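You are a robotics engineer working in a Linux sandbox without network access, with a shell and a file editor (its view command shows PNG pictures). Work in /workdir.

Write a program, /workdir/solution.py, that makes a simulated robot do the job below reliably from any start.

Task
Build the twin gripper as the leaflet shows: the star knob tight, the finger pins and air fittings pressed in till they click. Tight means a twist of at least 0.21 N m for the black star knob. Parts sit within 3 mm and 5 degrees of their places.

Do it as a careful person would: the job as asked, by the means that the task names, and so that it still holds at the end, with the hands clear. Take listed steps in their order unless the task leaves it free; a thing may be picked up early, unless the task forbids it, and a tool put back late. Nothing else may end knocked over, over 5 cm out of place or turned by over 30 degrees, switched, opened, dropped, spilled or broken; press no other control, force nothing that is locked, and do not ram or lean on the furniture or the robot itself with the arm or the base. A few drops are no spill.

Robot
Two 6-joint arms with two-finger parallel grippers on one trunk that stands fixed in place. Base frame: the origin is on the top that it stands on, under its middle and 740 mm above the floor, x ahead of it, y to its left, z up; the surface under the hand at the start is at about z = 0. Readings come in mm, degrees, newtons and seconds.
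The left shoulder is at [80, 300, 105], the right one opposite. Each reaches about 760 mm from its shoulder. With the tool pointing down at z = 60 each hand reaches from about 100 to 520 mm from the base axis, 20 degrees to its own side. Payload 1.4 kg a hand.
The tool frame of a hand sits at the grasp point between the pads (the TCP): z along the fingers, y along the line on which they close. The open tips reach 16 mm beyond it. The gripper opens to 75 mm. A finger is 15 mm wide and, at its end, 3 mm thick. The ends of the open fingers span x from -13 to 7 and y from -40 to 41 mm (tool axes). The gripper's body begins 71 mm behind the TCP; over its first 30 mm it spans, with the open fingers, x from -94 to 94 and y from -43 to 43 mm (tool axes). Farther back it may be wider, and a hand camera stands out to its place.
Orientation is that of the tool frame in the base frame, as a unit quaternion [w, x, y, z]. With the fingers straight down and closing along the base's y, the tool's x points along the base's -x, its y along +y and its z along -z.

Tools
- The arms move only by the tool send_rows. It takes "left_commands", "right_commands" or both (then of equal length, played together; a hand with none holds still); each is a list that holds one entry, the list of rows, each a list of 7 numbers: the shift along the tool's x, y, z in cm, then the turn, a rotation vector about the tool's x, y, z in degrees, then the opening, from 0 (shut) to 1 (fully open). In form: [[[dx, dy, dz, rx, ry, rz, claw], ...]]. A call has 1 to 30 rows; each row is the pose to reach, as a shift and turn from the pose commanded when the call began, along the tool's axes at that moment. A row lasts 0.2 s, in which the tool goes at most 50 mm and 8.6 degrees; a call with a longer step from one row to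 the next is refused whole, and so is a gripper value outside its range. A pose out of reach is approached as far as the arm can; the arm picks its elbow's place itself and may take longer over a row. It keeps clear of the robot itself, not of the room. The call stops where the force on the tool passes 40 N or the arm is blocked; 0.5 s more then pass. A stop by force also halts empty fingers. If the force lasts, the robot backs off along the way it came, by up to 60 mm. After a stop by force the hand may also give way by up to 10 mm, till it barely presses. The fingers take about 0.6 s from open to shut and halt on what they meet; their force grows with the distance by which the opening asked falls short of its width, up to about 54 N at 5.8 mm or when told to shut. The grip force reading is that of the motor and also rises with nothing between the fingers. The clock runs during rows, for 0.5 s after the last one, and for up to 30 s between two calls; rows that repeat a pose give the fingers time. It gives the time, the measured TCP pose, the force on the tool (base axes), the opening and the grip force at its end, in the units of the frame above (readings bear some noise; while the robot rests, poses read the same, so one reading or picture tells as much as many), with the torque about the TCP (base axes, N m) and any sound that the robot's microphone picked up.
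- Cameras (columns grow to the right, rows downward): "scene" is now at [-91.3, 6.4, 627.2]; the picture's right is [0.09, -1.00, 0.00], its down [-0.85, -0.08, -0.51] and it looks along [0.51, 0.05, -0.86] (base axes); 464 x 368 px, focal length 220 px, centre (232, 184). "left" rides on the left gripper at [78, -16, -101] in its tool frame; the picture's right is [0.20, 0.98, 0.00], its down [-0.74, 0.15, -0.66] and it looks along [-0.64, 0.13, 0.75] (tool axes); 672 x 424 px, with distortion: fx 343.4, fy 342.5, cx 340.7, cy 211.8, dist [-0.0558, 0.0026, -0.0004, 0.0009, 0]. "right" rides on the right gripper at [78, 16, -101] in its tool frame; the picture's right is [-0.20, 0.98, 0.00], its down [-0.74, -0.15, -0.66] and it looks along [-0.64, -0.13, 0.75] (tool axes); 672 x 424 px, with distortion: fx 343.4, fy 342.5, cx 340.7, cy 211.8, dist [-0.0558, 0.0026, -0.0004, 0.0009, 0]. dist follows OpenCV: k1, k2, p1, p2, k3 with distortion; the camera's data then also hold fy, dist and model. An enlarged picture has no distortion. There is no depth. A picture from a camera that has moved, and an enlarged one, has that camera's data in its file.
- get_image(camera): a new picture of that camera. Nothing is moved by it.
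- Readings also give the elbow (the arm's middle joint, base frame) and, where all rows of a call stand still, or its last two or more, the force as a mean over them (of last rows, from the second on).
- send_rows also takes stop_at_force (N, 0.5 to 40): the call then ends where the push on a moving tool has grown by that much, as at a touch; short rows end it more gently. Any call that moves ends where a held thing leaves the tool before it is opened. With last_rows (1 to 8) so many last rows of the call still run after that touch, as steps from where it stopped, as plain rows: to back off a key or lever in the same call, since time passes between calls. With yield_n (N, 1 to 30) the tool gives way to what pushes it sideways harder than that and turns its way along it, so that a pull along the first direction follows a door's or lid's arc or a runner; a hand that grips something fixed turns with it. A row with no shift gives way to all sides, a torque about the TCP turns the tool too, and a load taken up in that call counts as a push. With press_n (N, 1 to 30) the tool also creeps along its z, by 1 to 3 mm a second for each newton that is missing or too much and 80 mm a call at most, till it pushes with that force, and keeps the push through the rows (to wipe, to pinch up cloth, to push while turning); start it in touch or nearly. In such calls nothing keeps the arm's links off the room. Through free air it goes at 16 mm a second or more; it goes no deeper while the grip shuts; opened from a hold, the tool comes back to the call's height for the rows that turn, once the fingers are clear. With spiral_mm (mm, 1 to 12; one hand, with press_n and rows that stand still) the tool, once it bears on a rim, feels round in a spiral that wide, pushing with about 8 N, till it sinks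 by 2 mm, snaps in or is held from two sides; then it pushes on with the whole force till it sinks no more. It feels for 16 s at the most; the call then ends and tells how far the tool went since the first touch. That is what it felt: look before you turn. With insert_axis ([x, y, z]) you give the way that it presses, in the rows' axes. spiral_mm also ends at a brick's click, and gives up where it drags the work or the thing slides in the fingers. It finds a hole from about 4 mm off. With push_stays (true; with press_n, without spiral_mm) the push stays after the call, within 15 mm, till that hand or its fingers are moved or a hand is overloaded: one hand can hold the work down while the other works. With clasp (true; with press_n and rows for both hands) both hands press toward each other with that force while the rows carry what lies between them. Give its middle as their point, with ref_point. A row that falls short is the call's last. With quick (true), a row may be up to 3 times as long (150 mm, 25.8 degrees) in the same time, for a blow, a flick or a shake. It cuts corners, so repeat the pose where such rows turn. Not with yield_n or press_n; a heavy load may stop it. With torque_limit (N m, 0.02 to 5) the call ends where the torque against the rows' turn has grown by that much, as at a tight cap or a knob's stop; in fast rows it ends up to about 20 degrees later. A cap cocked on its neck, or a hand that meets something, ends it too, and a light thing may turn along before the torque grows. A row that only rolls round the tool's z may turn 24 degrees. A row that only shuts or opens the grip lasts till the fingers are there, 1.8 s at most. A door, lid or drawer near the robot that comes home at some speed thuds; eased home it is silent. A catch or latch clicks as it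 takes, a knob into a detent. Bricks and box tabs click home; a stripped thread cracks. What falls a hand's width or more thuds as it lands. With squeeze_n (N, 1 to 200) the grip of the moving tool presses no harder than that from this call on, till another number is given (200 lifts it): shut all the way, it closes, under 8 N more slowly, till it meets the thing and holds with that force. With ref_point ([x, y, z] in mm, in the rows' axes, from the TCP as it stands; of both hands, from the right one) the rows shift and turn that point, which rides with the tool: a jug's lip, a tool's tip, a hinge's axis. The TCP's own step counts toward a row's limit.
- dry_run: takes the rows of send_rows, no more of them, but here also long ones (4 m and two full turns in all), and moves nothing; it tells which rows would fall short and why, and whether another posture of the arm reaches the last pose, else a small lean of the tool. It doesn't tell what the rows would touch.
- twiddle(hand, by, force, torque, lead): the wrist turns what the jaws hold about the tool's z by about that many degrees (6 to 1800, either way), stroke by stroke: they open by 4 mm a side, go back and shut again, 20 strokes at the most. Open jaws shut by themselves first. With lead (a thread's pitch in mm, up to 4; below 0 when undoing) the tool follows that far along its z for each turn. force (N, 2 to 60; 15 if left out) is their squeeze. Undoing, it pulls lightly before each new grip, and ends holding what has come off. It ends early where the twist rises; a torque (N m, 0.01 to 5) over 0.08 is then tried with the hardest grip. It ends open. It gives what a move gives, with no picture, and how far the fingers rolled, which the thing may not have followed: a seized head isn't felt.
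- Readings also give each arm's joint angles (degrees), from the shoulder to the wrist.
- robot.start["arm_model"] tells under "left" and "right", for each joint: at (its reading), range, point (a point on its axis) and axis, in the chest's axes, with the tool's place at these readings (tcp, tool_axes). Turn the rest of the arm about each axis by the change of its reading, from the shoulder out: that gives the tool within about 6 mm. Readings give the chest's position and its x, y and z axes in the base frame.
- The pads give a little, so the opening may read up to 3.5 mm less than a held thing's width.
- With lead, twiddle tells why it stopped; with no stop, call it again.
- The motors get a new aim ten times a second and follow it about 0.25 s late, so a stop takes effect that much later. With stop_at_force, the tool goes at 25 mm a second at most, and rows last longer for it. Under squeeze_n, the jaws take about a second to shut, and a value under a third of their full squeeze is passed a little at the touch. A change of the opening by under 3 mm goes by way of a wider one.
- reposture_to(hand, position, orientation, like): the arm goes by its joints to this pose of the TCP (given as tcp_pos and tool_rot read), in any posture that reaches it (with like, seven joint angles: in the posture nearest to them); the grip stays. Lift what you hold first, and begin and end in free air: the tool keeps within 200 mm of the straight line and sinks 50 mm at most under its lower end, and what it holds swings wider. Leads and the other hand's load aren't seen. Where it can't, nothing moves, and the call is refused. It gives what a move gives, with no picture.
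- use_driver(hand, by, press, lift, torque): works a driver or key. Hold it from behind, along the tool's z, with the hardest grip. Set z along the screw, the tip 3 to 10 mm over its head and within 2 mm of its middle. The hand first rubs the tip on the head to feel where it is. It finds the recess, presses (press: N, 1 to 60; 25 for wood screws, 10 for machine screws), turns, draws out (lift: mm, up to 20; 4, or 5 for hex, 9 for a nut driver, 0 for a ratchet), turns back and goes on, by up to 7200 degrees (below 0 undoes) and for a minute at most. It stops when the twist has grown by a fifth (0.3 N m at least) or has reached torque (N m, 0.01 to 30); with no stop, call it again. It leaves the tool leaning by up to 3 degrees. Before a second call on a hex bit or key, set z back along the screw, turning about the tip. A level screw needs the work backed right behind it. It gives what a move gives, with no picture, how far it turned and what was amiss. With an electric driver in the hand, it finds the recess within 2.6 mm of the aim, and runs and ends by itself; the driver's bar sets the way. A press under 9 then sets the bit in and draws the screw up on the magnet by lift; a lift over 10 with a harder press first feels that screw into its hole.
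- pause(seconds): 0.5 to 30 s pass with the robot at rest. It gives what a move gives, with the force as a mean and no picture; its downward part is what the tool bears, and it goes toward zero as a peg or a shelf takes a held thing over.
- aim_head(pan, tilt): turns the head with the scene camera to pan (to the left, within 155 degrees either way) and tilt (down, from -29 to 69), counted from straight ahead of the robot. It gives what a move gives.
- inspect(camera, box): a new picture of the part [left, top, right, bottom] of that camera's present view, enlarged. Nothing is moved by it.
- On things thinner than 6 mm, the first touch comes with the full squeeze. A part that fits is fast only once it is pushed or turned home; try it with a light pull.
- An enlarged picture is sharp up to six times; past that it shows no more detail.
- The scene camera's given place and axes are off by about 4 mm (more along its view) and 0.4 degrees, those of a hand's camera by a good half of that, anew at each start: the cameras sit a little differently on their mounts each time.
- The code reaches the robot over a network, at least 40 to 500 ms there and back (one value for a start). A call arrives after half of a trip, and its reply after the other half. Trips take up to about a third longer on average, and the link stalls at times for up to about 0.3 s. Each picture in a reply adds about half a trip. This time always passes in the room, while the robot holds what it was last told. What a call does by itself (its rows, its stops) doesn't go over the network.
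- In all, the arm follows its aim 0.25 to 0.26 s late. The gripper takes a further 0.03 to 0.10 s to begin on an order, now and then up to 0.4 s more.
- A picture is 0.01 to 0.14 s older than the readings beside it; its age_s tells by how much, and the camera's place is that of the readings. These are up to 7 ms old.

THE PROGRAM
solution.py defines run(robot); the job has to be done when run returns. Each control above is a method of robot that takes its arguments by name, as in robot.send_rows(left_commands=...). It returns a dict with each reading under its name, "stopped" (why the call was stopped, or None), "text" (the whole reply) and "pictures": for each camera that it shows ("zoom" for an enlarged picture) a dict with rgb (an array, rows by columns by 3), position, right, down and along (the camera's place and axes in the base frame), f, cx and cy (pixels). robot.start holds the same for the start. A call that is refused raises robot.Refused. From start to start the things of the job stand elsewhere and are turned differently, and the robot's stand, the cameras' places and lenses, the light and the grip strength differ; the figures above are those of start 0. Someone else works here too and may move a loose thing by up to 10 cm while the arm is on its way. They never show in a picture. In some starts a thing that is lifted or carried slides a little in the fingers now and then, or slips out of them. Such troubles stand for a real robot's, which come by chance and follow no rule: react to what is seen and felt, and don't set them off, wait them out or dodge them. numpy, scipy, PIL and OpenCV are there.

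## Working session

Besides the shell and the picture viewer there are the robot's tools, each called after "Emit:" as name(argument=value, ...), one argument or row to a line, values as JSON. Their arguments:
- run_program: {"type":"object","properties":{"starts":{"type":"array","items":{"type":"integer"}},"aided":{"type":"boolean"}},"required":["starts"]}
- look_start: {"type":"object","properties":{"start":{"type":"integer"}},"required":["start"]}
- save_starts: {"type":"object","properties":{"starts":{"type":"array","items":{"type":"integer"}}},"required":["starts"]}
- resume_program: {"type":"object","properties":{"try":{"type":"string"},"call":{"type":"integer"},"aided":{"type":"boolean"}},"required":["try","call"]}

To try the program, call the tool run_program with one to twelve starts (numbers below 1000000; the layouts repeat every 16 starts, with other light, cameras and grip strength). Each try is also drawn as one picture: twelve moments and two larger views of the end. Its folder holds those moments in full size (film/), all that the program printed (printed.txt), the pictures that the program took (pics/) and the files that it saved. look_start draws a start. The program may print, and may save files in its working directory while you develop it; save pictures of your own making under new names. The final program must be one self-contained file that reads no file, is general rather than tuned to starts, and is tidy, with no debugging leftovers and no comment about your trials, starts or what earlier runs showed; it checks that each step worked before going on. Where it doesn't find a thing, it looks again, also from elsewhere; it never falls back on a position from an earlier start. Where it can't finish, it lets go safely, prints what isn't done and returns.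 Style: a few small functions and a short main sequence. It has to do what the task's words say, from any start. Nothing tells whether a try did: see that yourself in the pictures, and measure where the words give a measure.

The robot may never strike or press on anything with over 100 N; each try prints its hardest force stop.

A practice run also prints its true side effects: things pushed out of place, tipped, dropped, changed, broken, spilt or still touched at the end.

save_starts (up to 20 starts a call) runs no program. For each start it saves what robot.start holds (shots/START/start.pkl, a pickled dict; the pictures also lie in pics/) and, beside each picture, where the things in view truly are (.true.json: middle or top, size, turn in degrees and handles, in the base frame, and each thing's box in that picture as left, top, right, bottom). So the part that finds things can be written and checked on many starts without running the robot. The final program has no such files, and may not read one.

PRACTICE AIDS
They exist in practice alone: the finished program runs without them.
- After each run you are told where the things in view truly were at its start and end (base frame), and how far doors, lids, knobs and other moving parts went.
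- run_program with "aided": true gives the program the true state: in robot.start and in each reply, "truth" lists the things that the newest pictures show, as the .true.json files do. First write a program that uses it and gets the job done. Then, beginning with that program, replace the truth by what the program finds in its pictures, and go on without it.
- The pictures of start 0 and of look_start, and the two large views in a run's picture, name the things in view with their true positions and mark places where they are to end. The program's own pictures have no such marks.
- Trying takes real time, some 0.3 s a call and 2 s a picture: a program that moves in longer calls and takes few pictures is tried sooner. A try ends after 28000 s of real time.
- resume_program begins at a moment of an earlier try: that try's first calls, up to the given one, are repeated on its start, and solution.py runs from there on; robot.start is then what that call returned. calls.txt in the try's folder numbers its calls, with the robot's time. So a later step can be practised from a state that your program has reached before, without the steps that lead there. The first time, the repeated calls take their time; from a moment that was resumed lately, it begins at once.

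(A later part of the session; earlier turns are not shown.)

```bash
cd /workdir && ls dev runs && wc -l dev/*.py
```

```text
dev:
armerr.py
armerr2.py
ba0.py
basic.py
exp1.py
exp2.py
exp3.py
fitfing.py
fitfix.py
fitparts.py
fixviews.pkl
kin.py
mont.py
show.py
vis0.py
vis1.py

runs:
002_start0
003_start0
004_start0
004_start16
005_start0
006_start0
008_start1
008_start10
008_start11
008_start12
008_start2
008_start3
008_start4
008_start5
008_start6
008_start7
008_start8
008_start9
009_start0
009_start13
009_start14
009_start15
   18 dev/armerr.py
   33 dev/armerr2.py
   31 dev/ba0.py
   35 dev/basic.py
   28 dev/exp1.py
   34 dev/exp2.py
   12 dev/exp3.py
   29 dev/fitfing.py
   39 dev/fitfix.py
   49 dev/fitparts.py
   44 dev/kin.py
   12 dev/mont.py
   12 dev/show.py
  130 dev/vis0.py
   96 dev/vis1.py
  602 total
```

```bash
cd /workdir && cat dev/kin.py dev/basic.py dev/exp3.py
```

```text
import numpy as np
from scipy.spatial.transform import Rotation as Rot
def rv(v): return Rot.from_rotvec(v).as_matrix()
def pose(R=None,p=(0,0,0)):
    T=np.eye(4); T[:3,3]=p
    if R is not None: T[:3,:3]=R
    return T
def inv(T): return pose(T[:3,:3].T,-T[:3,:3].T@T[:3,3])
def rx(a): return rv([np.radians(a),0,0])
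def ry(a): return rv([0,np.radians(a),0])
def rz(a): return rv([0,0,np.radians(a)])
DOWN=ry(180)
USED=[0,1,3,4,5,6]
def read_pose(r,h):
    q=r[h+'_tool_rot']; return pose(Rot.from_quat([q[1],q[2],q[3],q[0]]).as_matrix(),r[h+'_tcp_pos'])
def read_q(r,h): return np.radians(np.array(r[h+'_joint angles'])[USED])
class Chain:
    def __init__(s,start,h):
        m=start['arm_model'][h]
        s.q0=np.radians(np.array(m['at'])[USED]); s.lim=np.radians(np.array(m['range'])[USED])
        A=np.array(start['chest axes']).T; c=np.array(start['chest position'])
        s.pts=np.array(m['point'])[USED]@A.T+c; s.ax=np.array(m['axis'])[USED]@A.T
        s.ax/=np.linalg.norm(s.ax,axis=1)[:,None]
        s.T0=pose(Rot.from_matrix(A@np.array(m['tool_axes']).T).as_matrix(),A@m['tcp']+c)
    def fk(s,q,jac=False):
        T=np.eye(4); P=[];W=[]
        for p,a,d in zip(s.pts,s.ax,q-s.q0):
            P.append(T[:3,:3]@p+T[:3,3]);W.append(T[:3,:3]@a)
            R=rv(a*d); T=T@pose(R,p-R@p)
        T=T@s.T0
        if not jac: return T
        P=np.array(P);W=np.array(W)
        return T,np.vstack([np.cross(W,T[:3,3]-P).T,W.T]),P,W
    def ik(s,G,q=None):
        q=s.q0.copy() if q is None else q.copy()
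        for i in range(60):
            T,J,_,_=s.fk(q,True)
            e=np.r_[G[:3,3]-T[:3,3],200*Rot.from_matrix(G[:3,:3]@T[:3,:3].T).as_rotvec()]
            if np.abs(e).max()<0.02: return q
            J[3:]*=200
            d=np.linalg.solve(J.T@J+25*np.eye(6),J.T@e)
            q+=d*min(1,0.4/np.abs(d).max())
        return None
    def margin(s,q): return -1 if q is None else np.degrees(np.minimum(q-s.lim[:,0],s.lim[:,1]-q).min())
import pickle
class Arm:
    def __init__(s,robot,h):
        s.robot=robot;s.h=h;s.C=Chain(robot.start,h);s.r=robot.start;s.cmd=read_pose(s.r,h);s.claw=1.0
    def rows(s,Ts,**kw):
        rows=[]; s.short=False
        for T in Ts:
            D=inv(s.cmd)@T
            rows.append([*(D[:3,3]/10),*Rot.from_matrix(D[:3,:3]).as_rotvec(degrees=True),s.claw])
        s.r=s.robot.send_rows(**{s.h+'_commands':[[[float(x) for x in r] for r in rows]]},**kw)
        s.cmd=Ts[-1]
        if s.r['stopped'] or 'out of reach' in s.r['text']:
            s.cmd=read_pose(s.r,s.h); s.short=True
            print(s.r['stopped'],[l for l in s.r['text'].split('\n') if 'reach' in l],Ts[-1][:3,3].round(),s.r[s.h+'_tcp_pos'],s.r[s.h+'_joint angles'])
        return s.r
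    def goto(s,G,step=35,ang=7):
        qa=s.C.ik(s.cmd,read_q(s.r,s.h)); qb=s.C.ik(G,qa)
        n=1
        while True:
            Ts=[s.C.fk(qa+(qb-qa)*k/n) for k in range(n+1)]
            if all(np.linalg.norm((inv(a)@b)[:3,3])<step and Rot.from_matrix((inv(a)@b)[:3,:3]).magnitude()<np.radians(ang) for a,b in zip(Ts,Ts[1:])): break
            n+=1
        Ts=Ts[1:-1]+[G]
        for k in range(0,len(Ts),18):
            s.rows(Ts[k:k+18])
            if s.short: break
        return s.r
LOG=[]
def snap(robot,A,cam,tag,box=None):
    r=robot.get_image(camera=cam) if box is None else robot.inspect(camera=cam,box=box)
    p=list(r['pictures'].values())[0]
    LOG.append(dict(tag=tag,cam=cam,pic=p,hand=A.h,cmd=A.cmd.copy(),read={k:v for k,v in A.r.items() if k not in('pictures','arm_model')},keys=list(r.keys()),truth=r.get('truth')))
    return p
def dump(robot):
    pickle.dump(dict(start=robot.start,log=LOG),open('log.pkl','wb'))
def run(robot):
    robot.aim_head(pan=0,tilt=60)
    for h,s in(('left',1),('right',-1)):
        A=Arm(robot,h)
        A.goto(pose(ry(-20)@DOWN,[310,s*300,200]))
        A.goto(pose(rz(s*95)@ry(-20)@DOWN,[40,s*550,200]))
    p=snap(robot,A,'scene','all')
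    for i,(x,y) in enumerate([(x,y) for x in(130,370) for y in(-290,60,410)]):
        q=np.array([p['right'],p['down'],p['along']])@([x,y,15]-p['position']); u,v=q[:2]/q[2]*p['f']+[p['cx'],p['cy']]
        k=p['f']/q[2]*1.0
        snap(robot,A,'scene',f't{i}',[u-232*k,v-184*k,u+232*k,v+184*k])
    dump(robot)
```

```bash
cd /workdir && cat dev/vis0.py dev/vis1.py
```

```text
import cv2
import numpy as np
from kin import *
# solids: ('box', x0,x1,y0,y1,z0,z1) ('rod', x,y,r0,r1,z0,z1); marks: ('ring', x,y,r,z) ('line', p, q)
def move(T,P): return P@T[:3,:3].T+T[:3,3]
class View:
    def __init__(s,pic):
        rgb=pic['rgb']; s.f=pic['f']; s.c=np.array([pic['cx'],pic['cy']])-0.5
        if 'dist' in pic:
            K=np.array([[s.f,0,s.c[0]],[0,pic['fy'],s.c[1]],[0,0,1]]);K2=K.copy();K2[1,1]=s.f
            rgb=cv2.undistort(rgb,K,np.array(pic['dist']),None,K2)
        s.rgb=rgb; s.h,s.w=rgb.shape[:2]
        s.T=pose(Rot.from_matrix(np.array([pic['right'],pic['down'],pic['along']]).T).as_matrix(),pic['position'])
        s.img=cv2.GaussianBlur(rgb.astype(np.float32),(0,0),0.7)
        s._maps=None
    def px(s,P): return P[...,:2]/P[...,2:]*s.f+s.c
    def maps(s):
        if s._maps is None:
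            g=cv2.GaussianBlur(np.sqrt(s.img+10),(0,0),1.2)
            gx,gy=(cv2.Sobel(g,cv2.CV_32F,*d,scale=1/8) for d in((1,0),(0,1)))
            xx,xy,yy=((a*b).mean(2) for a,b in((gx,gx),(gx,gy),(gy,gy)))
            out=[]
            for a in np.arange(12)*np.pi/12:
                m=np.sqrt(np.maximum(cv2.blur((xx-yy)*np.cos(2*a)+2*xy*np.sin(2*a)-0.5*(xx+yy),(3,3)),0)).astype(np.float32)
                m=cv2.resize(m/(m+0.05),None,fx=.5,fy=.5,interpolation=cv2.INTER_AREA)
                m=cv2.GaussianBlur(m,(0,0),0.8)
                out.append(m-cv2.blur(m,(15,15)))
            s._maps=np.array(out)
        return s._maps
def hidden(solids,eye,P):
    D=eye-P; D/=np.linalg.norm(D,axis=1)[:,None]; D[np.abs(D)<1e-9]=1e-9
    out=np.zeros(len(P),bool); e=0.05
    for k,*a in solids:
        if k=='box':
            t=(np.array(a).reshape(3,2).T[:,None]+np.array([e,-e])[:,None,None]-P)/D
            lo,hi=t.min(0).max(1),t.max(0).min(1)
        elif k=='rod':
            x,y,r0,r1,z0,z1=a
            t=(np.array([[z0+e],[z1-e]])-P[:,2])/D[:,2]
            q=P[:,:2]-[x,y]; A=(D[:,:2]**2).sum(1); B=(q*D[:,:2]).sum(1)
            disc=B*B-A*((q*q).sum(1)-(min(r0,r1)-e)**2); w=np.sqrt(np.maximum(disc,0))
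            lo,hi=np.maximum(t.min(0),(-B-w)/A),np.minimum(t.max(0),(-B+w)/A)
        else: continue
        out|=hi>np.maximum(lo,0)+1e-6
    return out
def edges(parts,eye,step,counts=None):
    P=[];Tn=[];I=[];N=[]
    def n_of(l):
        n=counts[len(N)] if counts else max(1,int(round(l/step))); N.append(n); return (np.arange(n)+.5)/n
    def line(p,q):
        p,q=np.array(p,float),np.array(q,float); u=n_of(np.linalg.norm(q-p)); P.append(p+np.outer(u,q-p)); Tn.append(np.tile((q-p)/np.linalg.norm(q-p),(len(u),1))); I.append(np.full(len(u),i))
    def ring(x,y,r,z):
        a=n_of(2*np.pi*r)*2*np.pi; c,s=np.cos(a),np.sin(a)
        P.append(np.c_[x+r*c,y+r*s,z+0*a]); Tn.append(np.c_[-s,c,0*a]); I.append(np.full(len(a),i))
    for i,(k,*a) in enumerate(parts):
        if k=='box':
            B=np.array(a).reshape(3,2)
            for ax in range(3):
                for u in(0,1):
                    for v in(0,1):
                        p=np.zeros(3);p[(ax+1)%3]=B[(ax+1)%3,u];p[(ax+2)%3]=B[(ax+2)%3,v];q=p.copy();p[ax],q[ax]=B[ax];line(p,q)
        elif k=='rod':
            x,y,r0,r1,z0,z1=a; ring(x,y,r0,z0); ring(x,y,r1,z1)
            d=eye[:2]-[x,y]; b=np.arctan2(d[1],d[0]); h=np.arccos(min(r0/np.linalg.norm(d),1))
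            for t in(b-h,b+h):
                c,s=np.cos(t),np.sin(t); line((x+r0*c,y+r0*s,z0),(x+r1*c,y+r1*s,z1))
        elif k=='ring': ring(*a)
        elif k=='line': line(*a)
    return np.vstack(P),np.vstack(Tn),np.concatenate(I),N
def samples(v,parts,T,spacing=5):
    eye=inv(T)[:3,3]
    P,Tn,I,N=edges(parts,eye,spacing*np.linalg.norm(eye)/v.f)
    ok=~hidden(parts,eye,P)
    return P,Tn,ok,N,I
def normals(v,T,P,Tn):
    u=v.px(move(T,P)); t=v.px(move(T,P+0.1*Tn))-u; t/=np.linalg.norm(t,axis=1)[:,None]+1e-9
    return u,np.c_[-t[:,1],t[:,0]]
def slide(v,T,P,Tn,reach):
    M=v.maps(); u,n=normals(v,T,P,Tn); r=int(reach/2)
    b=np.round(np.arctan2(n[:,1],n[:,0])/np.pi*12).astype(int)%12; u=np.round((u-.5)/2).astype(int)
    S=np.zeros((2*r+1,2*r+1),np.float32); H,W=M.shape[1:]
    for (x,y),k in zip(u,b):
        x0,x1,y0,y1=max(x-r,0),min(x+r+1,W),max(y-r,0),min(y+r+1,H)
        if x1>x0 and y1>y0: S[y0-y+r:y1-y+r,x0-x+r:x1-x+r]+=M[k,y0:y1,x0:x1]
    y,x=np.unravel_index(S.argmax(),S.shape)
    return S.max()/len(u),2.0*np.array([x-r,y-r])
def coarse(v,parts,T,reach,rolls=(-6,-3,0,3,6),scales=(0.95,1,1.05)):
    P,Tn,ok,_,_=samples(v,parts,T,6); P,Tn=P[ok],Tn[ok]; mid=P.mean(0)
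    for it in range(2):
        c=move(T,mid); d=c/np.linalg.norm(c); best=(-9,)
        for a in rolls:
            for s in scales:
                U=pose(None,c*(s-1))@pose(rv(d*np.radians(a)))@T
                sc,sh=slide(v,U,P,Tn,reach)
                if sc>best[0]: best=(sc,sh,U)
        sc,sh,U=best
        e=np.r_[(v.px(c)+sh-v.c)/v.f,1]; e/=np.linalg.norm(e)
        T=pose(rv(np.cross(d,e)))@U
        reach=12; rolls=np.array(rolls)/2; scales=1+(np.array(scales)-1)/2
    return sc,T
def measure(v,u,n,sig):
    W=int(2.5*sig+2); k=np.arange(-W,W+1,dtype=np.float32); t=np.c_[n[:,1],-n[:,0]]
    prof=0
    for a in(-2,-1,0,1,2):
        g=(u[:,None]+k[None,:,None]*n[:,None]+a*t[:,None]).astype(np.float32)
        prof=prof+cv2.remap(v.img,g,None,cv2.INTER_LINEAR,borderMode=cv2.BORDER_REPLICATE)/5
    g=np.sqrt(((prof[:,2:]-prof[:,:-2])**2).mean(2))/2
    a,b,c=g[:,:-2],g[:,1:-1],g[:,2:]; kk=k[2:-2]
    st=b/(b+3)
    sc=np.where((b>=a)&(b>c),st*np.exp(-.5*(kk/sig)**2),0); j=sc.argmax(1); i=np.arange(len(u))
    a,b,c=a[i,j],b[i,j],c[i,j]
    d=kk[j]+np.clip(.5*(a-c)/(a-2*b+c-1e-6),-.5,.5)
    inside=(u>4).all(1)&(u<[v.w-5,v.h-6]).all(1)
    return d,np.where((sc.max(1)>0)&inside,st[i,j]**2,0)
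def refine(v,parts,T,sigs=(4,3,2,1.5,1.2,1,1),spacing=4):
    for sig in sigs:
        P,Tn,ok,N,I=samples(v,parts,T,spacing); p,t=P[ok],Tn[ok]
        u,n=normals(v,T,p,t); d,w=measure(v,u,n,sig); goal=u+n*d[:,None]
        for it in range(3):
            Q=move(T,p); r=((goal-v.px(Q))*n).sum(1); c=Q.mean(0)
            g=np.c_[n,-(n*Q[:,:2]).sum(1)/Q[:,2]]*v.f/Q[:,2:]
            J=np.c_[np.cross(Q-c,g),g]; ww=w/(1+(r/(.6*sig))**2)**2
            x=np.linalg.solve(J.T@(J*ww[:,None])+1e-3*np.eye(6),J.T@(ww*r))
            R=rv(x[:3]); T=pose(R,c-R@c+x[3:])@T
    return T,dict(P=P,ok=ok,N=N,I=I[ok],goal=goal,n=n,w=w,r=r,q=ww.sum()/max(1,(w>0).sum()),u=u)
def draw(v,parts,T,scale=2,im=None):
    if im is None: im=cv2.resize(v.rgb,None,fx=scale,fy=scale,interpolation=cv2.INTER_CUBIC)
    P,Tn,ok,_,_=samples(v,parts,T,3)
    for x,y in (v.px(move(T,P[ok]))+.5)*scale-.5: cv2.circle(im,(int(x*16),int(y*16)),10,(0,255,0),-1,cv2.LINE_AA,4)
    return im
import cv2
import numpy as np
from scipy.spatial import ConvexHull
from kin import *
from vis0 import View,move,normals,slide,measure
class Solid:
    def __init__(s,points,colour=None):
        s.points=np.array(points,float); s.colour=colour
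        hull=ConvexHull(s.points); eq=hull.equations
        s.planes=eq[np.unique(eq.round(4),axis=0,return_index=True)[1]]
        s.edges=np.array([[*s.points[np.delete(hull.simplices[i],k)],eq[i,:3],eq[j,:3]] for i,near in enumerate(hull.neighbors) for k,j in enumerate(near) if i<j and eq[i,:3]@eq[j,:3]<0.9999])
def circle(r,n=32):
    a=np.arange(n)*2*np.pi/n; return r*(1+1.64/n**2*2)*np.c_[np.cos(a),np.sin(a)]
def level(xy,z): return np.c_[xy,np.full(len(xy),z)]
def rod(profile,colour=None,at=(0,0),n=32): return Solid(np.vstack([level(circle(r,n)+at,z) for r,z in profile]),colour)
def box(x,y,z,colour=None,cut=0):
    pts=[(a-np.sign(a-np.mean(x))*u,b-np.sign(b-np.mean(y))*v,c) for a in x for b in y for c in z for u,v in({(0,cut),(cut,0)})]
    return Solid(pts,colour)
def mark(points,normal=(0,0,1)): return np.array([[points[i-1],points[i],normal,normal] for i in range(len(points))],float)
def ring(r,z,at=(0,0)): return mark(level(circle(r)+at,z))
class Shape:
    def __init__(s,solids,marks=()):
        s.solids=solids; s.edges=np.vstack([b.edges for b in solids]+list(marks))
        c=(s.edges[:,2]*s.edges[:,3]).sum(1); s.sharp=(c<0.85)|(c>0.99999)
    def hides(s,eye,P):
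        D=eye-P; out=np.zeros(len(P),bool)
        for b in s.solids:
            h=P@b.planes[:,:3].T+b.planes[:,3]+0.05; k=D@b.planes[:,:3].T; t=-h/np.where(np.abs(k)<1e-9,1e-9,k)
            out|=np.where(k<0,t,0).max(1).clip(0)<np.where(k>=0,t,1).min(1)
        return out
    def outline(s,eye,step):
        p,q,a,b=s.edges.transpose(1,0,2); fa,fb=((a*(eye-p)).sum(1)>0),((b*(eye-p)).sum(1)>0)
        k=np.flatnonzero((fa!=fb)|(fa&s.sharp)); d=q[k]-p[k]; ray=(p[k]-eye)/np.linalg.norm(p[k]-eye,axis=1)[:,None]
        end=np.cumsum(np.linalg.norm(np.cross(d,ray),axis=1)); at=np.arange(step/2,end[-1],step); i=np.searchsorted(end,at)
        u=(end[i]-at)/np.diff(end,prepend=0)[i]; P=p[k[i]]+u[:,None]*d[i]; ok=~s.hides(eye,P)
        return P[ok],(d/np.linalg.norm(d,axis=1)[:,None])[i[ok]],(k[i[ok]],u[ok])
def samples(v,shape,T,spacing,others=()):
    eye=inv(T)[:3,3]; P,Tn,idx=shape.outline(eye,spacing*np.linalg.norm(eye)/v.f)
    ok=np.ones(len(P),bool)
    for sh,U in others: ok&=~sh.hides(inv(U)[:3,3],move(inv(U)@T,P))
    return P[ok],Tn[ok],(idx[0][ok],idx[1][ok])
def coarse(v,shape,T,reach,rolls=(-6,-3,0,3,6),scales=(0.95,1,1.05),others=()):
    P,Tn,_=samples(v,shape,T,5,others); mid=P.mean(0)
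    for it in range(2):
        c=move(T,mid); d=c/np.linalg.norm(c); best=(-9,)
        for a in rolls:
            for s in scales:
                U=pose(None,c*(s-1))@pose(rv(d*np.radians(a)))@T
                sc,sh=slide(v,U,P,Tn,reach)
                if sc>best[0]: best=(sc,sh,U)
        sc,sh,U=best
        e=np.r_[(v.px(c)+sh-v.c)/v.f,1]; e/=np.linalg.norm(e)
        T=pose(rv(np.cross(d,e)))@U
        reach=12; rolls=np.array(rolls)/2; scales=1+(np.array(scales)-1)/2
    return sc,T
def refine(v,shape,T,sigs=(4,3,2,1.5,1.2,1,1),spacing=4,T0=None,prior=(1e-3,)*6):
    for sig in sigs:
        p,t,idx=samples(v,shape,T,spacing)
        u,n=normals(v,T,p,t); d,w=measure(v,u,n,sig); goal=u+n*d[:,None]
        for it in range(3):
            Q=move(T,p); r=((goal-v.px(Q))*n).sum(1)
            g=(np.c_[n,-(n*Q[:,:2]).sum(1)/Q[:,2]]*v.f/Q[:,2:])@T[:3,:3]
            J=np.c_[np.cross(p,g),g]; ww=w/(1+(r/(.6*sig))**2)**2
            e=np.zeros(6) if T0 is None else np.r_[Rot.from_matrix((inv(T)@T0)[:3,:3]).as_rotvec(),(inv(T)@T0)[:3,3]]
            x=np.linalg.solve(J.T@(J*ww[:,None])+np.diag(prior),J.T@(ww*r)+np.array(prior)*e)
            T=T@pose(rv(x[:3]),x[3:])
    return T,dict(idx=idx,goal=goal,n=n,w=w,r=r,q=ww.sum()/max(1,(w>0).sum()),u=u,e=e)
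def draw(v,shape,T,scale=2,im=None,col=(0,255,0)):
    if im is None: im=cv2.resize((255*(v.rgb/255)**.7).astype(np.uint8),None,fx=scale,fy=scale,interpolation=cv2.INTER_CUBIC)
    P=samples(v,shape,T,4)[0]
    for x,y in (v.px(move(T,P))+.5)*scale-.5: cv2.circle(im,(int(x*16),int(y*16)),8,col,-1,cv2.LINE_AA,4)
    return im
def at(shape,ref,idx):
    key=lambda s:s.edges[:,:2].reshape(-1,6)
    A=key(ref)[idx[0]]; B=key(shape); B2=np.c_[B[:,3:],B[:,:3]]; BB=np.vstack([B,B2])
    from scipy.spatial import cKDTree
    d,j=cKDTree(BB).query(A); E=np.where((d<.1)[:,None],BB[j],A)
    return E[:,:3]+idx[1][:,None]*(E[:,3:]-E[:,:3])
def geo(build,G,views,fixed=(),it=4,sigs=(2,1.5,1,1),soft=1.0):
    K=[k for k in G if k not in fixed]
    for _ in range(it):
        H=np.eye(len(K))*.05; b=np.zeros(len(K)); cache={}
        for e in views:
            arg=e.get('arg',())
            if arg not in cache: cache[arg]=[build(G,*arg)]+[build({**G,k:G[k]+.01},*arg) for k in K]
            S,*Sk=cache[arg]
            v=e['v']; pr=np.array(e.get('prior',(1e-3,)*6)); e['T'],m=refine(v,S,e['T'],sigs,4,e.get('T0'),pr); T=e['T']; e['q']=m['q']
            P=at(S,S,m['idx']); Q=move(T,P); n=m['n']; u=v.px(Q)
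            r=((m['goal']-u)*n).sum(1); w=m['w']/(1+(r/soft)**2)**2
            Jg=np.array([((v.px(move(T,at(s,S,m['idx'])))-u)*n).sum(1)/.01 for s in Sk]).T
            g=(np.c_[n,-(n*Q[:,:2]).sum(1)/Q[:,2]]*v.f/Q[:,2:])@T[:3,:3]; Jp=np.vstack([np.c_[np.cross(P,g),g],np.eye(6)])
            Y=np.vstack([np.c_[Jg,r],np.c_[np.zeros((6,len(K))),m['e']]]); w=np.r_[w,pr]
            A=np.linalg.solve(Jp.T@(Jp*w[:,None]),(Jp*w[:,None]).T@Y); X=Y-Jp@A
            H+=X[:,:-1].T@(X[:,:-1]*w[:,None]); b+=X[:,:-1].T@(w*X[:,-1])
        for k,d in zip(K,np.linalg.solve(H,b)): G[k]+=np.clip(d,-1,1)
    print({k:round(float(x),2) for k,x in G.items()},np.round([e['q'] for e in views],2)[:14])
```

```bash
cd /workdir && cat dev/fitfix.py dev/fitparts.py dev/fitfing.py dev/armerr2.py dev/show.py dev/mont.py; cat shots/1/pics/000_scene.true.json | head -c 2500
```

```text
import sys; sys.path.insert(0,'dev')
from vis0 import *
import pickle,time
from PIL import Image
G=dict(pw=20.7,pl=72.6,pt=41.85,pb=32,dx=11,dy=55,dr=2.97,dt=49.85,st=72.4,sr=2.93,cr=5.97,ct=49.5,hx=-37.05,hy=25,hr=4.37,R=54.75,db=18.35,bw=49.5,bt=8.1,lx=-40.8,lw=3.54,ll=7.03)
def fixture(g):
    g=type('g',(),g)
    p=[('box',-g.pw,g.pw,-g.pl,g.pl,g.pb,g.pt),('rod',0,0,g.R,g.R,g.db,g.pb),('box',-g.bw,g.bw,-g.bw,g.bw,0.45,g.bt),('rod',0,0,g.cr,g.cr,g.pt,g.ct),('rod',0,0,g.sr,g.sr,g.ct,g.st)]
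    p+=[('rod',a*g.dx,b*g.dy,g.dr,g.dr,g.pt,g.dt) for a in(-1,1) for b in(-1,1)]+[('ring',g.hx,b*g.hy,g.hr,g.pb) for b in(-1,1)]
    c=[(g.lx+a*g.lw,b*g.ll,g.pb) for a,b in((-1,-1),(-1,1),(1,1),(1,-1))]
    return p+[('line',c[i-1],c[i]) for i in range(4)]
def geo(build,G,views,fixed=(),it=4,prior=0.05,spacing=4):
    K=[k for k in G if k not in fixed]
    for _ in range(it):
        H=np.eye(len(K))*prior; b=np.zeros(len(K))
        for e in views:
            v=e['v']; e['T'],m=refine(v,build(G),e['T'],(2,1.5,1,1),spacing); T=e['T']; e['q']=m['q']
            eye=inv(T)[:3,3]; P=edges(build(G),eye,1,m['N'])[0][m['ok']]; Q=move(T,P); n=m['n']; u=v.px(Q)
            r=((m['goal']-u)*n).sum(1); w=m['w']/(1+(r/1.0)**2)**2
            Jg=np.array([((v.px(move(T,edges(build({**G,k:G[k]+.01}),eye,1,m['N'])[0][m['ok']]))-u)*n).sum(1)/.01 for k in K]).T
            g=np.c_[n,-(n*Q[:,:2]).sum(1)/Q[:,2]]*v.f/Q[:,2:]; Jp=np.c_[np.cross(Q-Q.mean(0),g),g]
            A=np.linalg.solve(Jp.T@(Jp*w[:,None])+1e-6*np.eye(6),(Jp*w[:,None]).T@np.c_[Jg,r]); X=np.c_[Jg,r]-Jp@A
            H+=X[:,:-1].T@(X[:,:-1]*w[:,None]); b+=X[:,:-1].T@(w*X[:,-1])
        for k,d in zip(K,np.linalg.solve(H,b)): G[k]+=d
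    print({k:round(float(x),2) for k,x in G.items()})
if __name__=='__main__':
    F=pose(rz(.38),[281,70.2,0]); views=[]
    for st in(0,16):
        for l in pickle.load(open(f'runs/004_start{st}/log.pkl','rb'))['log']:
            if l['cam']=='scene' and l['tag']!='fix': continue
            v=View(l['pic']); t=time.time()
            sc,T=coarse(v,fixture(G),inv(v.T)@F,v.f*.13); T,m=refine(v,fixture(G),T); v._maps=None
            W=F@inv(T); dr=Rot.from_matrix(W[:3,:3]@v.T[:3,:3].T).as_rotvec(degrees=True)
            views.append(dict(v=v,T=T,st=st,l={k:x for k,x in l.items() if k!='pic'},q=m['q']))
            if st==99 and l['tag'][-1]!='z': print(st,l['tag'],round(sc,3),round(m['q'],2),(W[:3,3]-v.T[:3,3]).round(1),dr.round(1),round(time.time()-t,2))
    geo(fixture,G,[e for e in views if e['l']['tag'][-1] in'zx'],fixed=('dy',),it=1)
    for e in views: e['T'],m=refine(e['v'],fixture(G),e['T']); e['q']=m['q']
    Image.fromarray(np.vstack([draw(views[i]['v'],fixture(G),views[i]['T']) for i in (7,53)])).save('pics/a.png')
    pickle.dump([dict(T=e['T'],Tr=e['v'].T,st=e['st'],l=e['l'],q=e['q']) for e in views],open('dev/fixviews.pkl','wb'))
import sys; sys.path.insert(0,'dev')
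from vis1 import *
import pickle
from PIL import Image
L=pickle.load(open('runs/006_start0/log.pkl','rb')); start=L['start']; D={l['tag']:l for l in L['log']}
CAL={'left':([0.98,.04,-.22,-2.7,1.06,-.53],[-.66,-.18,1.23]),'right':([-.6,.1,.34,-.94,1.44,2.14],[1.33,-2.46,-5.45])}
def cam(l,v):
    h=l['hand'];C=Chain(start,h);q=read_q(l['read'],h)
    return pose(rz(1.3),[281,70.2,0])@pose(None,[-290.1,-67.4,0])@C.fk(q+np.radians(CAL[h][0]))@inv(C.fk(q))@v.T@pose(None,CAL[h][1])
ns=lambda g:type('g',(),g)
def unit(g):
    g=ns(g)
    S=[box((-g.x0,g.x1),(-g.by,g.by),(g.z0,g.bz),cut=g.cut),box((g.x1,g.tx),(-g.ty,g.ty),(g.z0,g.tz))]+[box((-g.j0,g.j1),(s*g.ja,s*g.jb),(g.bz,g.top)) for s in(-1,1)]
    M=[ring(g.hr,g.top,(0,s*g.hy)) for s in(-1,1)]+[mark([(-g.x0,s*y,z) for y,z in((g.sa,g.s0),(g.sb,g.s0),(g.sb,g.s1),(g.sa,g.s1))],(-1,0,0)) for s in(-1,1)]
    M+=[mark([(g.cx+x,s*(g.by+.3),g.cz+z) for x,z in circle(g.cr,16)],(0,s,0)) for s in(-1,1)]
    return Shape(S,M)
def pin(g):
    g=ns(g); return Shape([rod([(g.sr,g.s0),(g.sr,g.c0)]),rod([(g.cr,g.c0),(g.cr,g.b0)]),rod([(g.r,g.b0),(g.r,g.b1),(g.tr,g.top)])])
def fit(g):
    g=ns(g); return Shape([rod([(g.sr,g.s0),(g.sr,g.b0)]),rod([(g.r,g.b0),(g.r,g.b1)]),rod([(g.tr,g.t0),(g.tr,g.top)])],[ring(g.hr,g.top)])
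def bar(g):
    g=ns(g); return Shape([box((-g.x,g.x),(-g.y,g.y),(g.z0,g.top),cut=g.cut)],[ring(g.hr,g.top)])
def knob(g):
    g=ns(g); return Shape([rod([(g.hub,0),(g.hub,g.z0)]),rod([(g.r,g.z0),(g.r,g.top+.1)])]+[rod([(g.lr,g.z0),(g.lr,g.top)],at=p,n=16) for p in circle(g.lc,7)/(1+3.28/49)],[ring(g.br,g.bz),ring(g.hr,g.bz)])
yaw=lambda a,x,y,ox=0:pose(rz(a),[x,y,0])@pose(None,[ox,0,0])
J={'unit':(unit,dict(x0=13,x1=15,by=20,z0=.3,bz=40,cut=2,tx=28,ty=15,tz=11,j0=9,j1=9,ja=2,jb=19,top=50,hr=4.1,hy=10.5,sa=7,sb=9.5,s0=4,s1=36,cx=1,cz=24,cr=3.3),('top',),[('unitA',yaw(36,265,334,-7)),('unitB',yaw(143,186,198,-7))]),
 'pin':(pin,dict(sr=3.8,s0=.5,c0=9,cr=6.4,b0=12,r=6.5,b1=35.5,tr=5.2,top=37),('top',),[('pin',yaw(0,155,-224)),('fit',yaw(0,244,148)),('fit',yaw(0,185,84))]),
 'fit':(fit,dict(sr=3.9,s0=.5,b0=9,r=6.5,b1=25,t0=27,tr=6,top=30,hr=3),('top',),[('fit',yaw(0,206,138))]),
 'bar':(bar,dict(x=39,y=12,z0=.3,top=11,cut=2,hr=3.5),('x','top'),[('bar',yaw(-66,389,-52))]),
 'knob':(knob,dict(hub=8,z0=8,r=12.8,top=19.5,lr=4.5,lc=10.5,br=6,hr=3,bz=20),('bz',),[('knob',yaw(-87,409,53))])}
ims=[]
for name in sys.argv[1:]:
    build,G,fixed,objs=J[name]; views=[]
    for tag,W in objs:
        for k in range(6):
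            l=D.get(f'{tag}{k}')
            if not l: continue
            v=View(l['pic']); C=cam(l,v); T0=inv(C)@W; u=v.px(move(T0,np.array([0,0,20.])))
            if not(40<u[0]<630 and 40<u[1]<380): continue
            sc,T=max([coarse(v,build(G),T0@pose(rz(a)),v.f*.05,(0,),(1,)) for a in ((0,) if name!='knob' else range(0,50,6))],key=lambda x:x[0])
            if name=='knob': T0=T
            pr=(3e3,3e3,3e2,.05,.05,.5); T,m=refine(v,build(G),T,T0=T0,prior=pr)
            views.append(dict(v=v,T=T,T0=T0,prior=pr,C=C))
    geo(build,G,views,fixed,8,(5,4,3),3); geo(build,G,views,fixed,10)
    print(np.array([np.r_[(e['C']@e['T'])[:3,3],np.degrees((e['C']@e['T'])[:2,2])] for e in views]).round(1).tolist())
    for e in (views[2],views[-3]):
        im=draw(e['v'],build(G),e['T']); u=(e['v'].px(move(e['T'],np.array([0,0,20.])))*2).astype(int); x,y=np.clip(u-[300,300],0,[1344-600,844-600]); ims.append(im[y:y+600,x:x+600])
while len(ims)%3: ims.append(ims[0]*0)
Image.fromarray(np.vstack([np.hstack(ims[i:i+3]) for i in range(0,len(ims),3)])).save('pics/a.png')
import sys; sys.path.insert(0,'dev')
from vis1 import *
import pickle
from PIL import Image
ns=lambda g:type('g',(),g)
def fingers(g,w):
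    g=ns(g); S=[]
    for s in(-1,1):
        sec=lambda xa,xb,i,t,z,xo:[(xa,s*(w/2+i),z),(xb,s*(w/2+i),z),(xo,s*(w/2+t),z),(max(xa,-10),s*(w/2+t),z)]
        tip=sec(g.xa,g.xb,0,g.t0,16,g.xb); knee=sec(g.xf1,g.xn1,g.i1,g.t1,g.zk,g.xn1); base=sec(g.xf2,g.xn2,g.i2,g.t2,-40,g.xn2)
        S+=[Solid(tip+knee),Solid(knee+base)]
    return Shape(S)
G=dict(xa=-4.5,xb=5.2,t0=2.0,xf1=-32,xn1=8,t1=7,zk=-16,xf2=-49,xn2=9.5,t2=17.5,i1=.3,i2=1.2)
views=[]
def add(pic,r,h):
    v=View(pic); T0=inv(v.T)@read_pose(r,h); w=round(r[h+'_grip_width'])
    sc,T=coarse(v,fingers(G,w),T0,v.f*.06,(0,),(.97,1,1.03))
    T=T0@pose(None,(inv(T0)@T)[:3,3]); pr=(6e4,6e4,6e4,.05,.05,.05)
    T,m=refine(v,fingers(G,w),T,T0=T0,prior=pr); views.append(dict(v=v,T=T,T0=T0,prior=pr,arg=(w,)))
L=pickle.load(open('runs/006_start0/log.pkl','rb'))['log']
for l in L[:8]:
    if l['tag'][-1]!='0': add(l['pic'],l['read'],l['hand'])
for i in range(32):
    s=pickle.load(open(f'shots/{i}/start.pkl','rb'))
    for h in('left','right'): add(s['pictures'][h],s,h)
geo(fingers,G,views,("zk",),4,(3,2),2); geo(fingers,G,views,(),12)
E=np.array([(inv(e['T0'])@e['T'])[:3,3] for e in views]); print(E[:8].round(2).tolist(),E[6::2].mean(0),E[7::2].mean(0),E[6:].std(0))

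Image.fromarray(np.vstack([np.hstack([draw(e['v'],fingers(G,*e['arg']),e['T'])[150:750,x:x+600] for e,x in((views[1],300),(views[5],400))])])).save('pics/a.png')
import sys; sys.path.insert(0,'dev')
from kin import *
import pickle
from scipy.optimize import least_squares
np.set_printoptions(linewidth=200,suppress=True,precision=2)
V=pickle.load(open('dev/fixviews.pkl','rb'))
def d6(A,B): return np.r_[A[:3,3]-B[:3,3],Rot.from_matrix(A[:3,:3]@B[:3,:3].T).as_rotvec(degrees=True)]
def E(x): return pose(rv(np.radians(x[3:])),x[:3])
def grav(C,q):
    T,J,P,W=C.fk(q,True)
    m=[(1,(P[1]+P[2])/2,1.4),(2,(P[2]+P[3])/2,1.0),(3,P[4],.45),(4,(P[4]+P[5])/2,.4),(5,T[:3,3]-T[:3,2]*100,.7)]
    return np.array([sum(np.dot(W[j],np.cross((p-P[j])/1000,[0,0,-9.81*w])) for k,p,w in m if k>=j) for j in range(6)])
for mode in(0,1):
  for st in(0,16):
    start=pickle.load(open(f'runs/004_start{st}/log.pkl','rb'))['start']
    D=[]
    for i,h in enumerate(('left','right')):
        C=Chain(start,h)
        for e in V:
            if e['st']!=st or e['l']['cam']!=h: continue
            r=e['l']['read']; Tt=read_pose(r,h); q=read_q(r,h); D.append((i,C,q,Tt,inv(Tt)@e['Tr'],e['T'],grav(C,q),e['l']['tag']))
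    def res(x):
        F=pose(rz(x[2]),[x[0],x[1],0]); out=[]
        for i,C,q,Tt,X,T,g,_ in D:
            p=x[3+18*i:][:18]
            W=C.fk(q+np.radians(p[:6]+mode*p[12:]*g))@inv(C.fk(q))@Tt@X@E(p[6:12])
            A=W@T@pose(None,[0,0,40]); B=F@pose(None,[0,0,40])
            out+=list(d6(A,B)*[2,2,2,4,4,4])
        for i in(0,1): out+=list(x[3+18*i:][:18]/np.r_[[3]*6,[3]*3,[.3]*3,[1]*6])
        return np.array(out)
    r=least_squares(res,np.r_[281,70,0,np.zeros(36)],loss='soft_l1')
    print(mode,st,r.x[:3]);print(r.x[3:].reshape(2,18)); R=r.fun[:-36].reshape(-1,6)/[2,2,2,4,4,4]; print('rms',R.std(0),'max',np.abs(R).max(0))
print(np.array([d[6] for d in D[::5]]))
import pickle,sys,glob
from PIL import Image
def show(run,tags,out='pics/a.png',cols=2,scale=1):
    L=pickle.load(open(glob.glob(f'runs/{run}/log.pkl')[0],'rb'))['log']; d={l['tag']:l for l in L}
    if not tags: print(list(d)); return
    ims=[Image.fromarray(d[t]['pic']['rgb']) for t in tags if t in d]
    ims=[i.resize((int(i.width*scale),int(i.height*scale)),Image.LANCZOS) for i in ims]
    w=max(i.width for i in ims);h=max(i.height for i in ims)
    M=Image.new('RGB',(w*cols,h*((len(ims)+cols-1)//cols)))
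    for k,i in enumerate(ims): M.paste(i,((k%cols)*w,(k//cols)*h))
    M.save(out)
if __name__=='__main__': show(sys.argv[1],sys.argv[5:],sys.argv[2],int(sys.argv[3]),float(sys.argv[4]))
import sys
from PIL import Image
def mont(files,out,cols=2,scale=1.0):
    ims=[Image.open(f).convert('RGB') for f in files]
    ims=[i.resize((int(i.width*scale),int(i.height*scale)),Image.LANCZOS) for i in ims]
    w=max(i.width for i in ims);h=max(i.height for i in ims)
    rows=(len(ims)+cols-1)//cols
    M=Image.new('RGB',(w*cols,h*rows))
    for k,i in enumerate(ims): M.paste(i,((k%cols)*w,(k//cols)*h))
    M.save(out)
if __name__=='__main__':
    mont(sys.argv[4:],sys.argv[1],int(sys.argv[2]),float(sys.argv[3]))
{"time_s": 0.0, "things": [{"name": "blue gripper unit", "centre": [262.0, 345.0, 25.0], "size": [41.0, 40.0, 50.0], "yaw": 170.0, "tilt": 0, "foot_top_z": [0.0, 50.0], "box": [187, 173, 201, 190]}, {"name": "blue gripper unit", "centre": [324.0, 212.0, 25.0], "size": [41.0, 40.0, 50.0], "yaw": 152.0, "tilt": 0, "foot_top_z": [0.0, 50.0], "box": [224, 171, 237, 188]}, {"name": "red clamp bar", "centre": [332.0, 530.0, 6.0], "size": [78.0, 24.0, 11.0], "yaw": -74.0, "tilt": 0, "foot_top_z": [0.0, 11.0]}, {"name": "black star knob", "centre": [233.0, 288.0, 10.0], "size": [30.0, 30.0, 20.0], "yaw": -167.0, "tilt": 0, "foot_top_z": [0.0, 20.0], "box": [198, 189, 207, 197]}, {"name": "green lens", "centre": [270.0, -325.0, 19.0], "size": [50.0, 50.0, 37.0], "yaw": -90.0, "tilt": 0, "foot_top_z": [0.0, 37.0], "box": [367, 235, 390, 254]}, {"name": "red lamp unit", "centre": [275.0, -410.0, 19.0], "size": [50.0, 50.0, 38.0], "yaw": -90.0, "tilt": 0, "foot_top_z": [0.0, 38.0], "box": [395, 246, 413, 262]}, {"name": "leaflet", "centre": [503.0, 111.0, 133.0], "size": [420.0, 193.0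, 265.0], "yaw": -91.0, "tilt": 0, "foot_top_z": [0.0, 265.0], "box": [215, 88, 346, 192]}, {"name": "yellow lamp unit", "centre": [185.0, -240.0, 19.0], "size": [50.0, 50.0, 38.0], "yaw": -90.0, "tilt": 0, "foot_top_z": [0.0, 38.0], "box": [337, 252, 356, 269]}, {"name": "white top cap", "centre": [175.0, -325.0, 9.0], "size": [50.0, 50.0, 17.0], "yaw": -90.0, "tilt": 0, "foot_top_z": [0.0, 17.0], "box": [366, 266, 386, 283]}, {"name": "leaflet", "centre": [499.0, -530.0, 133.0], "size": [420.0, 193.0, 265.0], "yaw": -90.0, "tilt": 0, "foot_top_z": [0.0, 265.0], "box": [373, 145, 464, 229]}]}
```

```bash
cd /workdir && python3 - <<'E'
import pickle,numpy as np,cv2,glob
from PIL import Image
ims=[]
for s in range(16):
    d=glob.glob(f'runs/00[89]_start{s}')[0]
    L=pickle.load(open(d+'/log.pkl','rb'))['log']
    im=L[0]['pic']['rgb'].copy(); cv2.putText(im,str(s),(5,25),0,.8,(255,0,0),2); ims.append(im)
M=np.vstack([np.hstack(ims[i*4:i*4+4]) for i in range(4)])
Image.fromarray(M).save('/tmp/all.png'); print(M.shape)
E
```

```text
(1472, 1856, 3)
```

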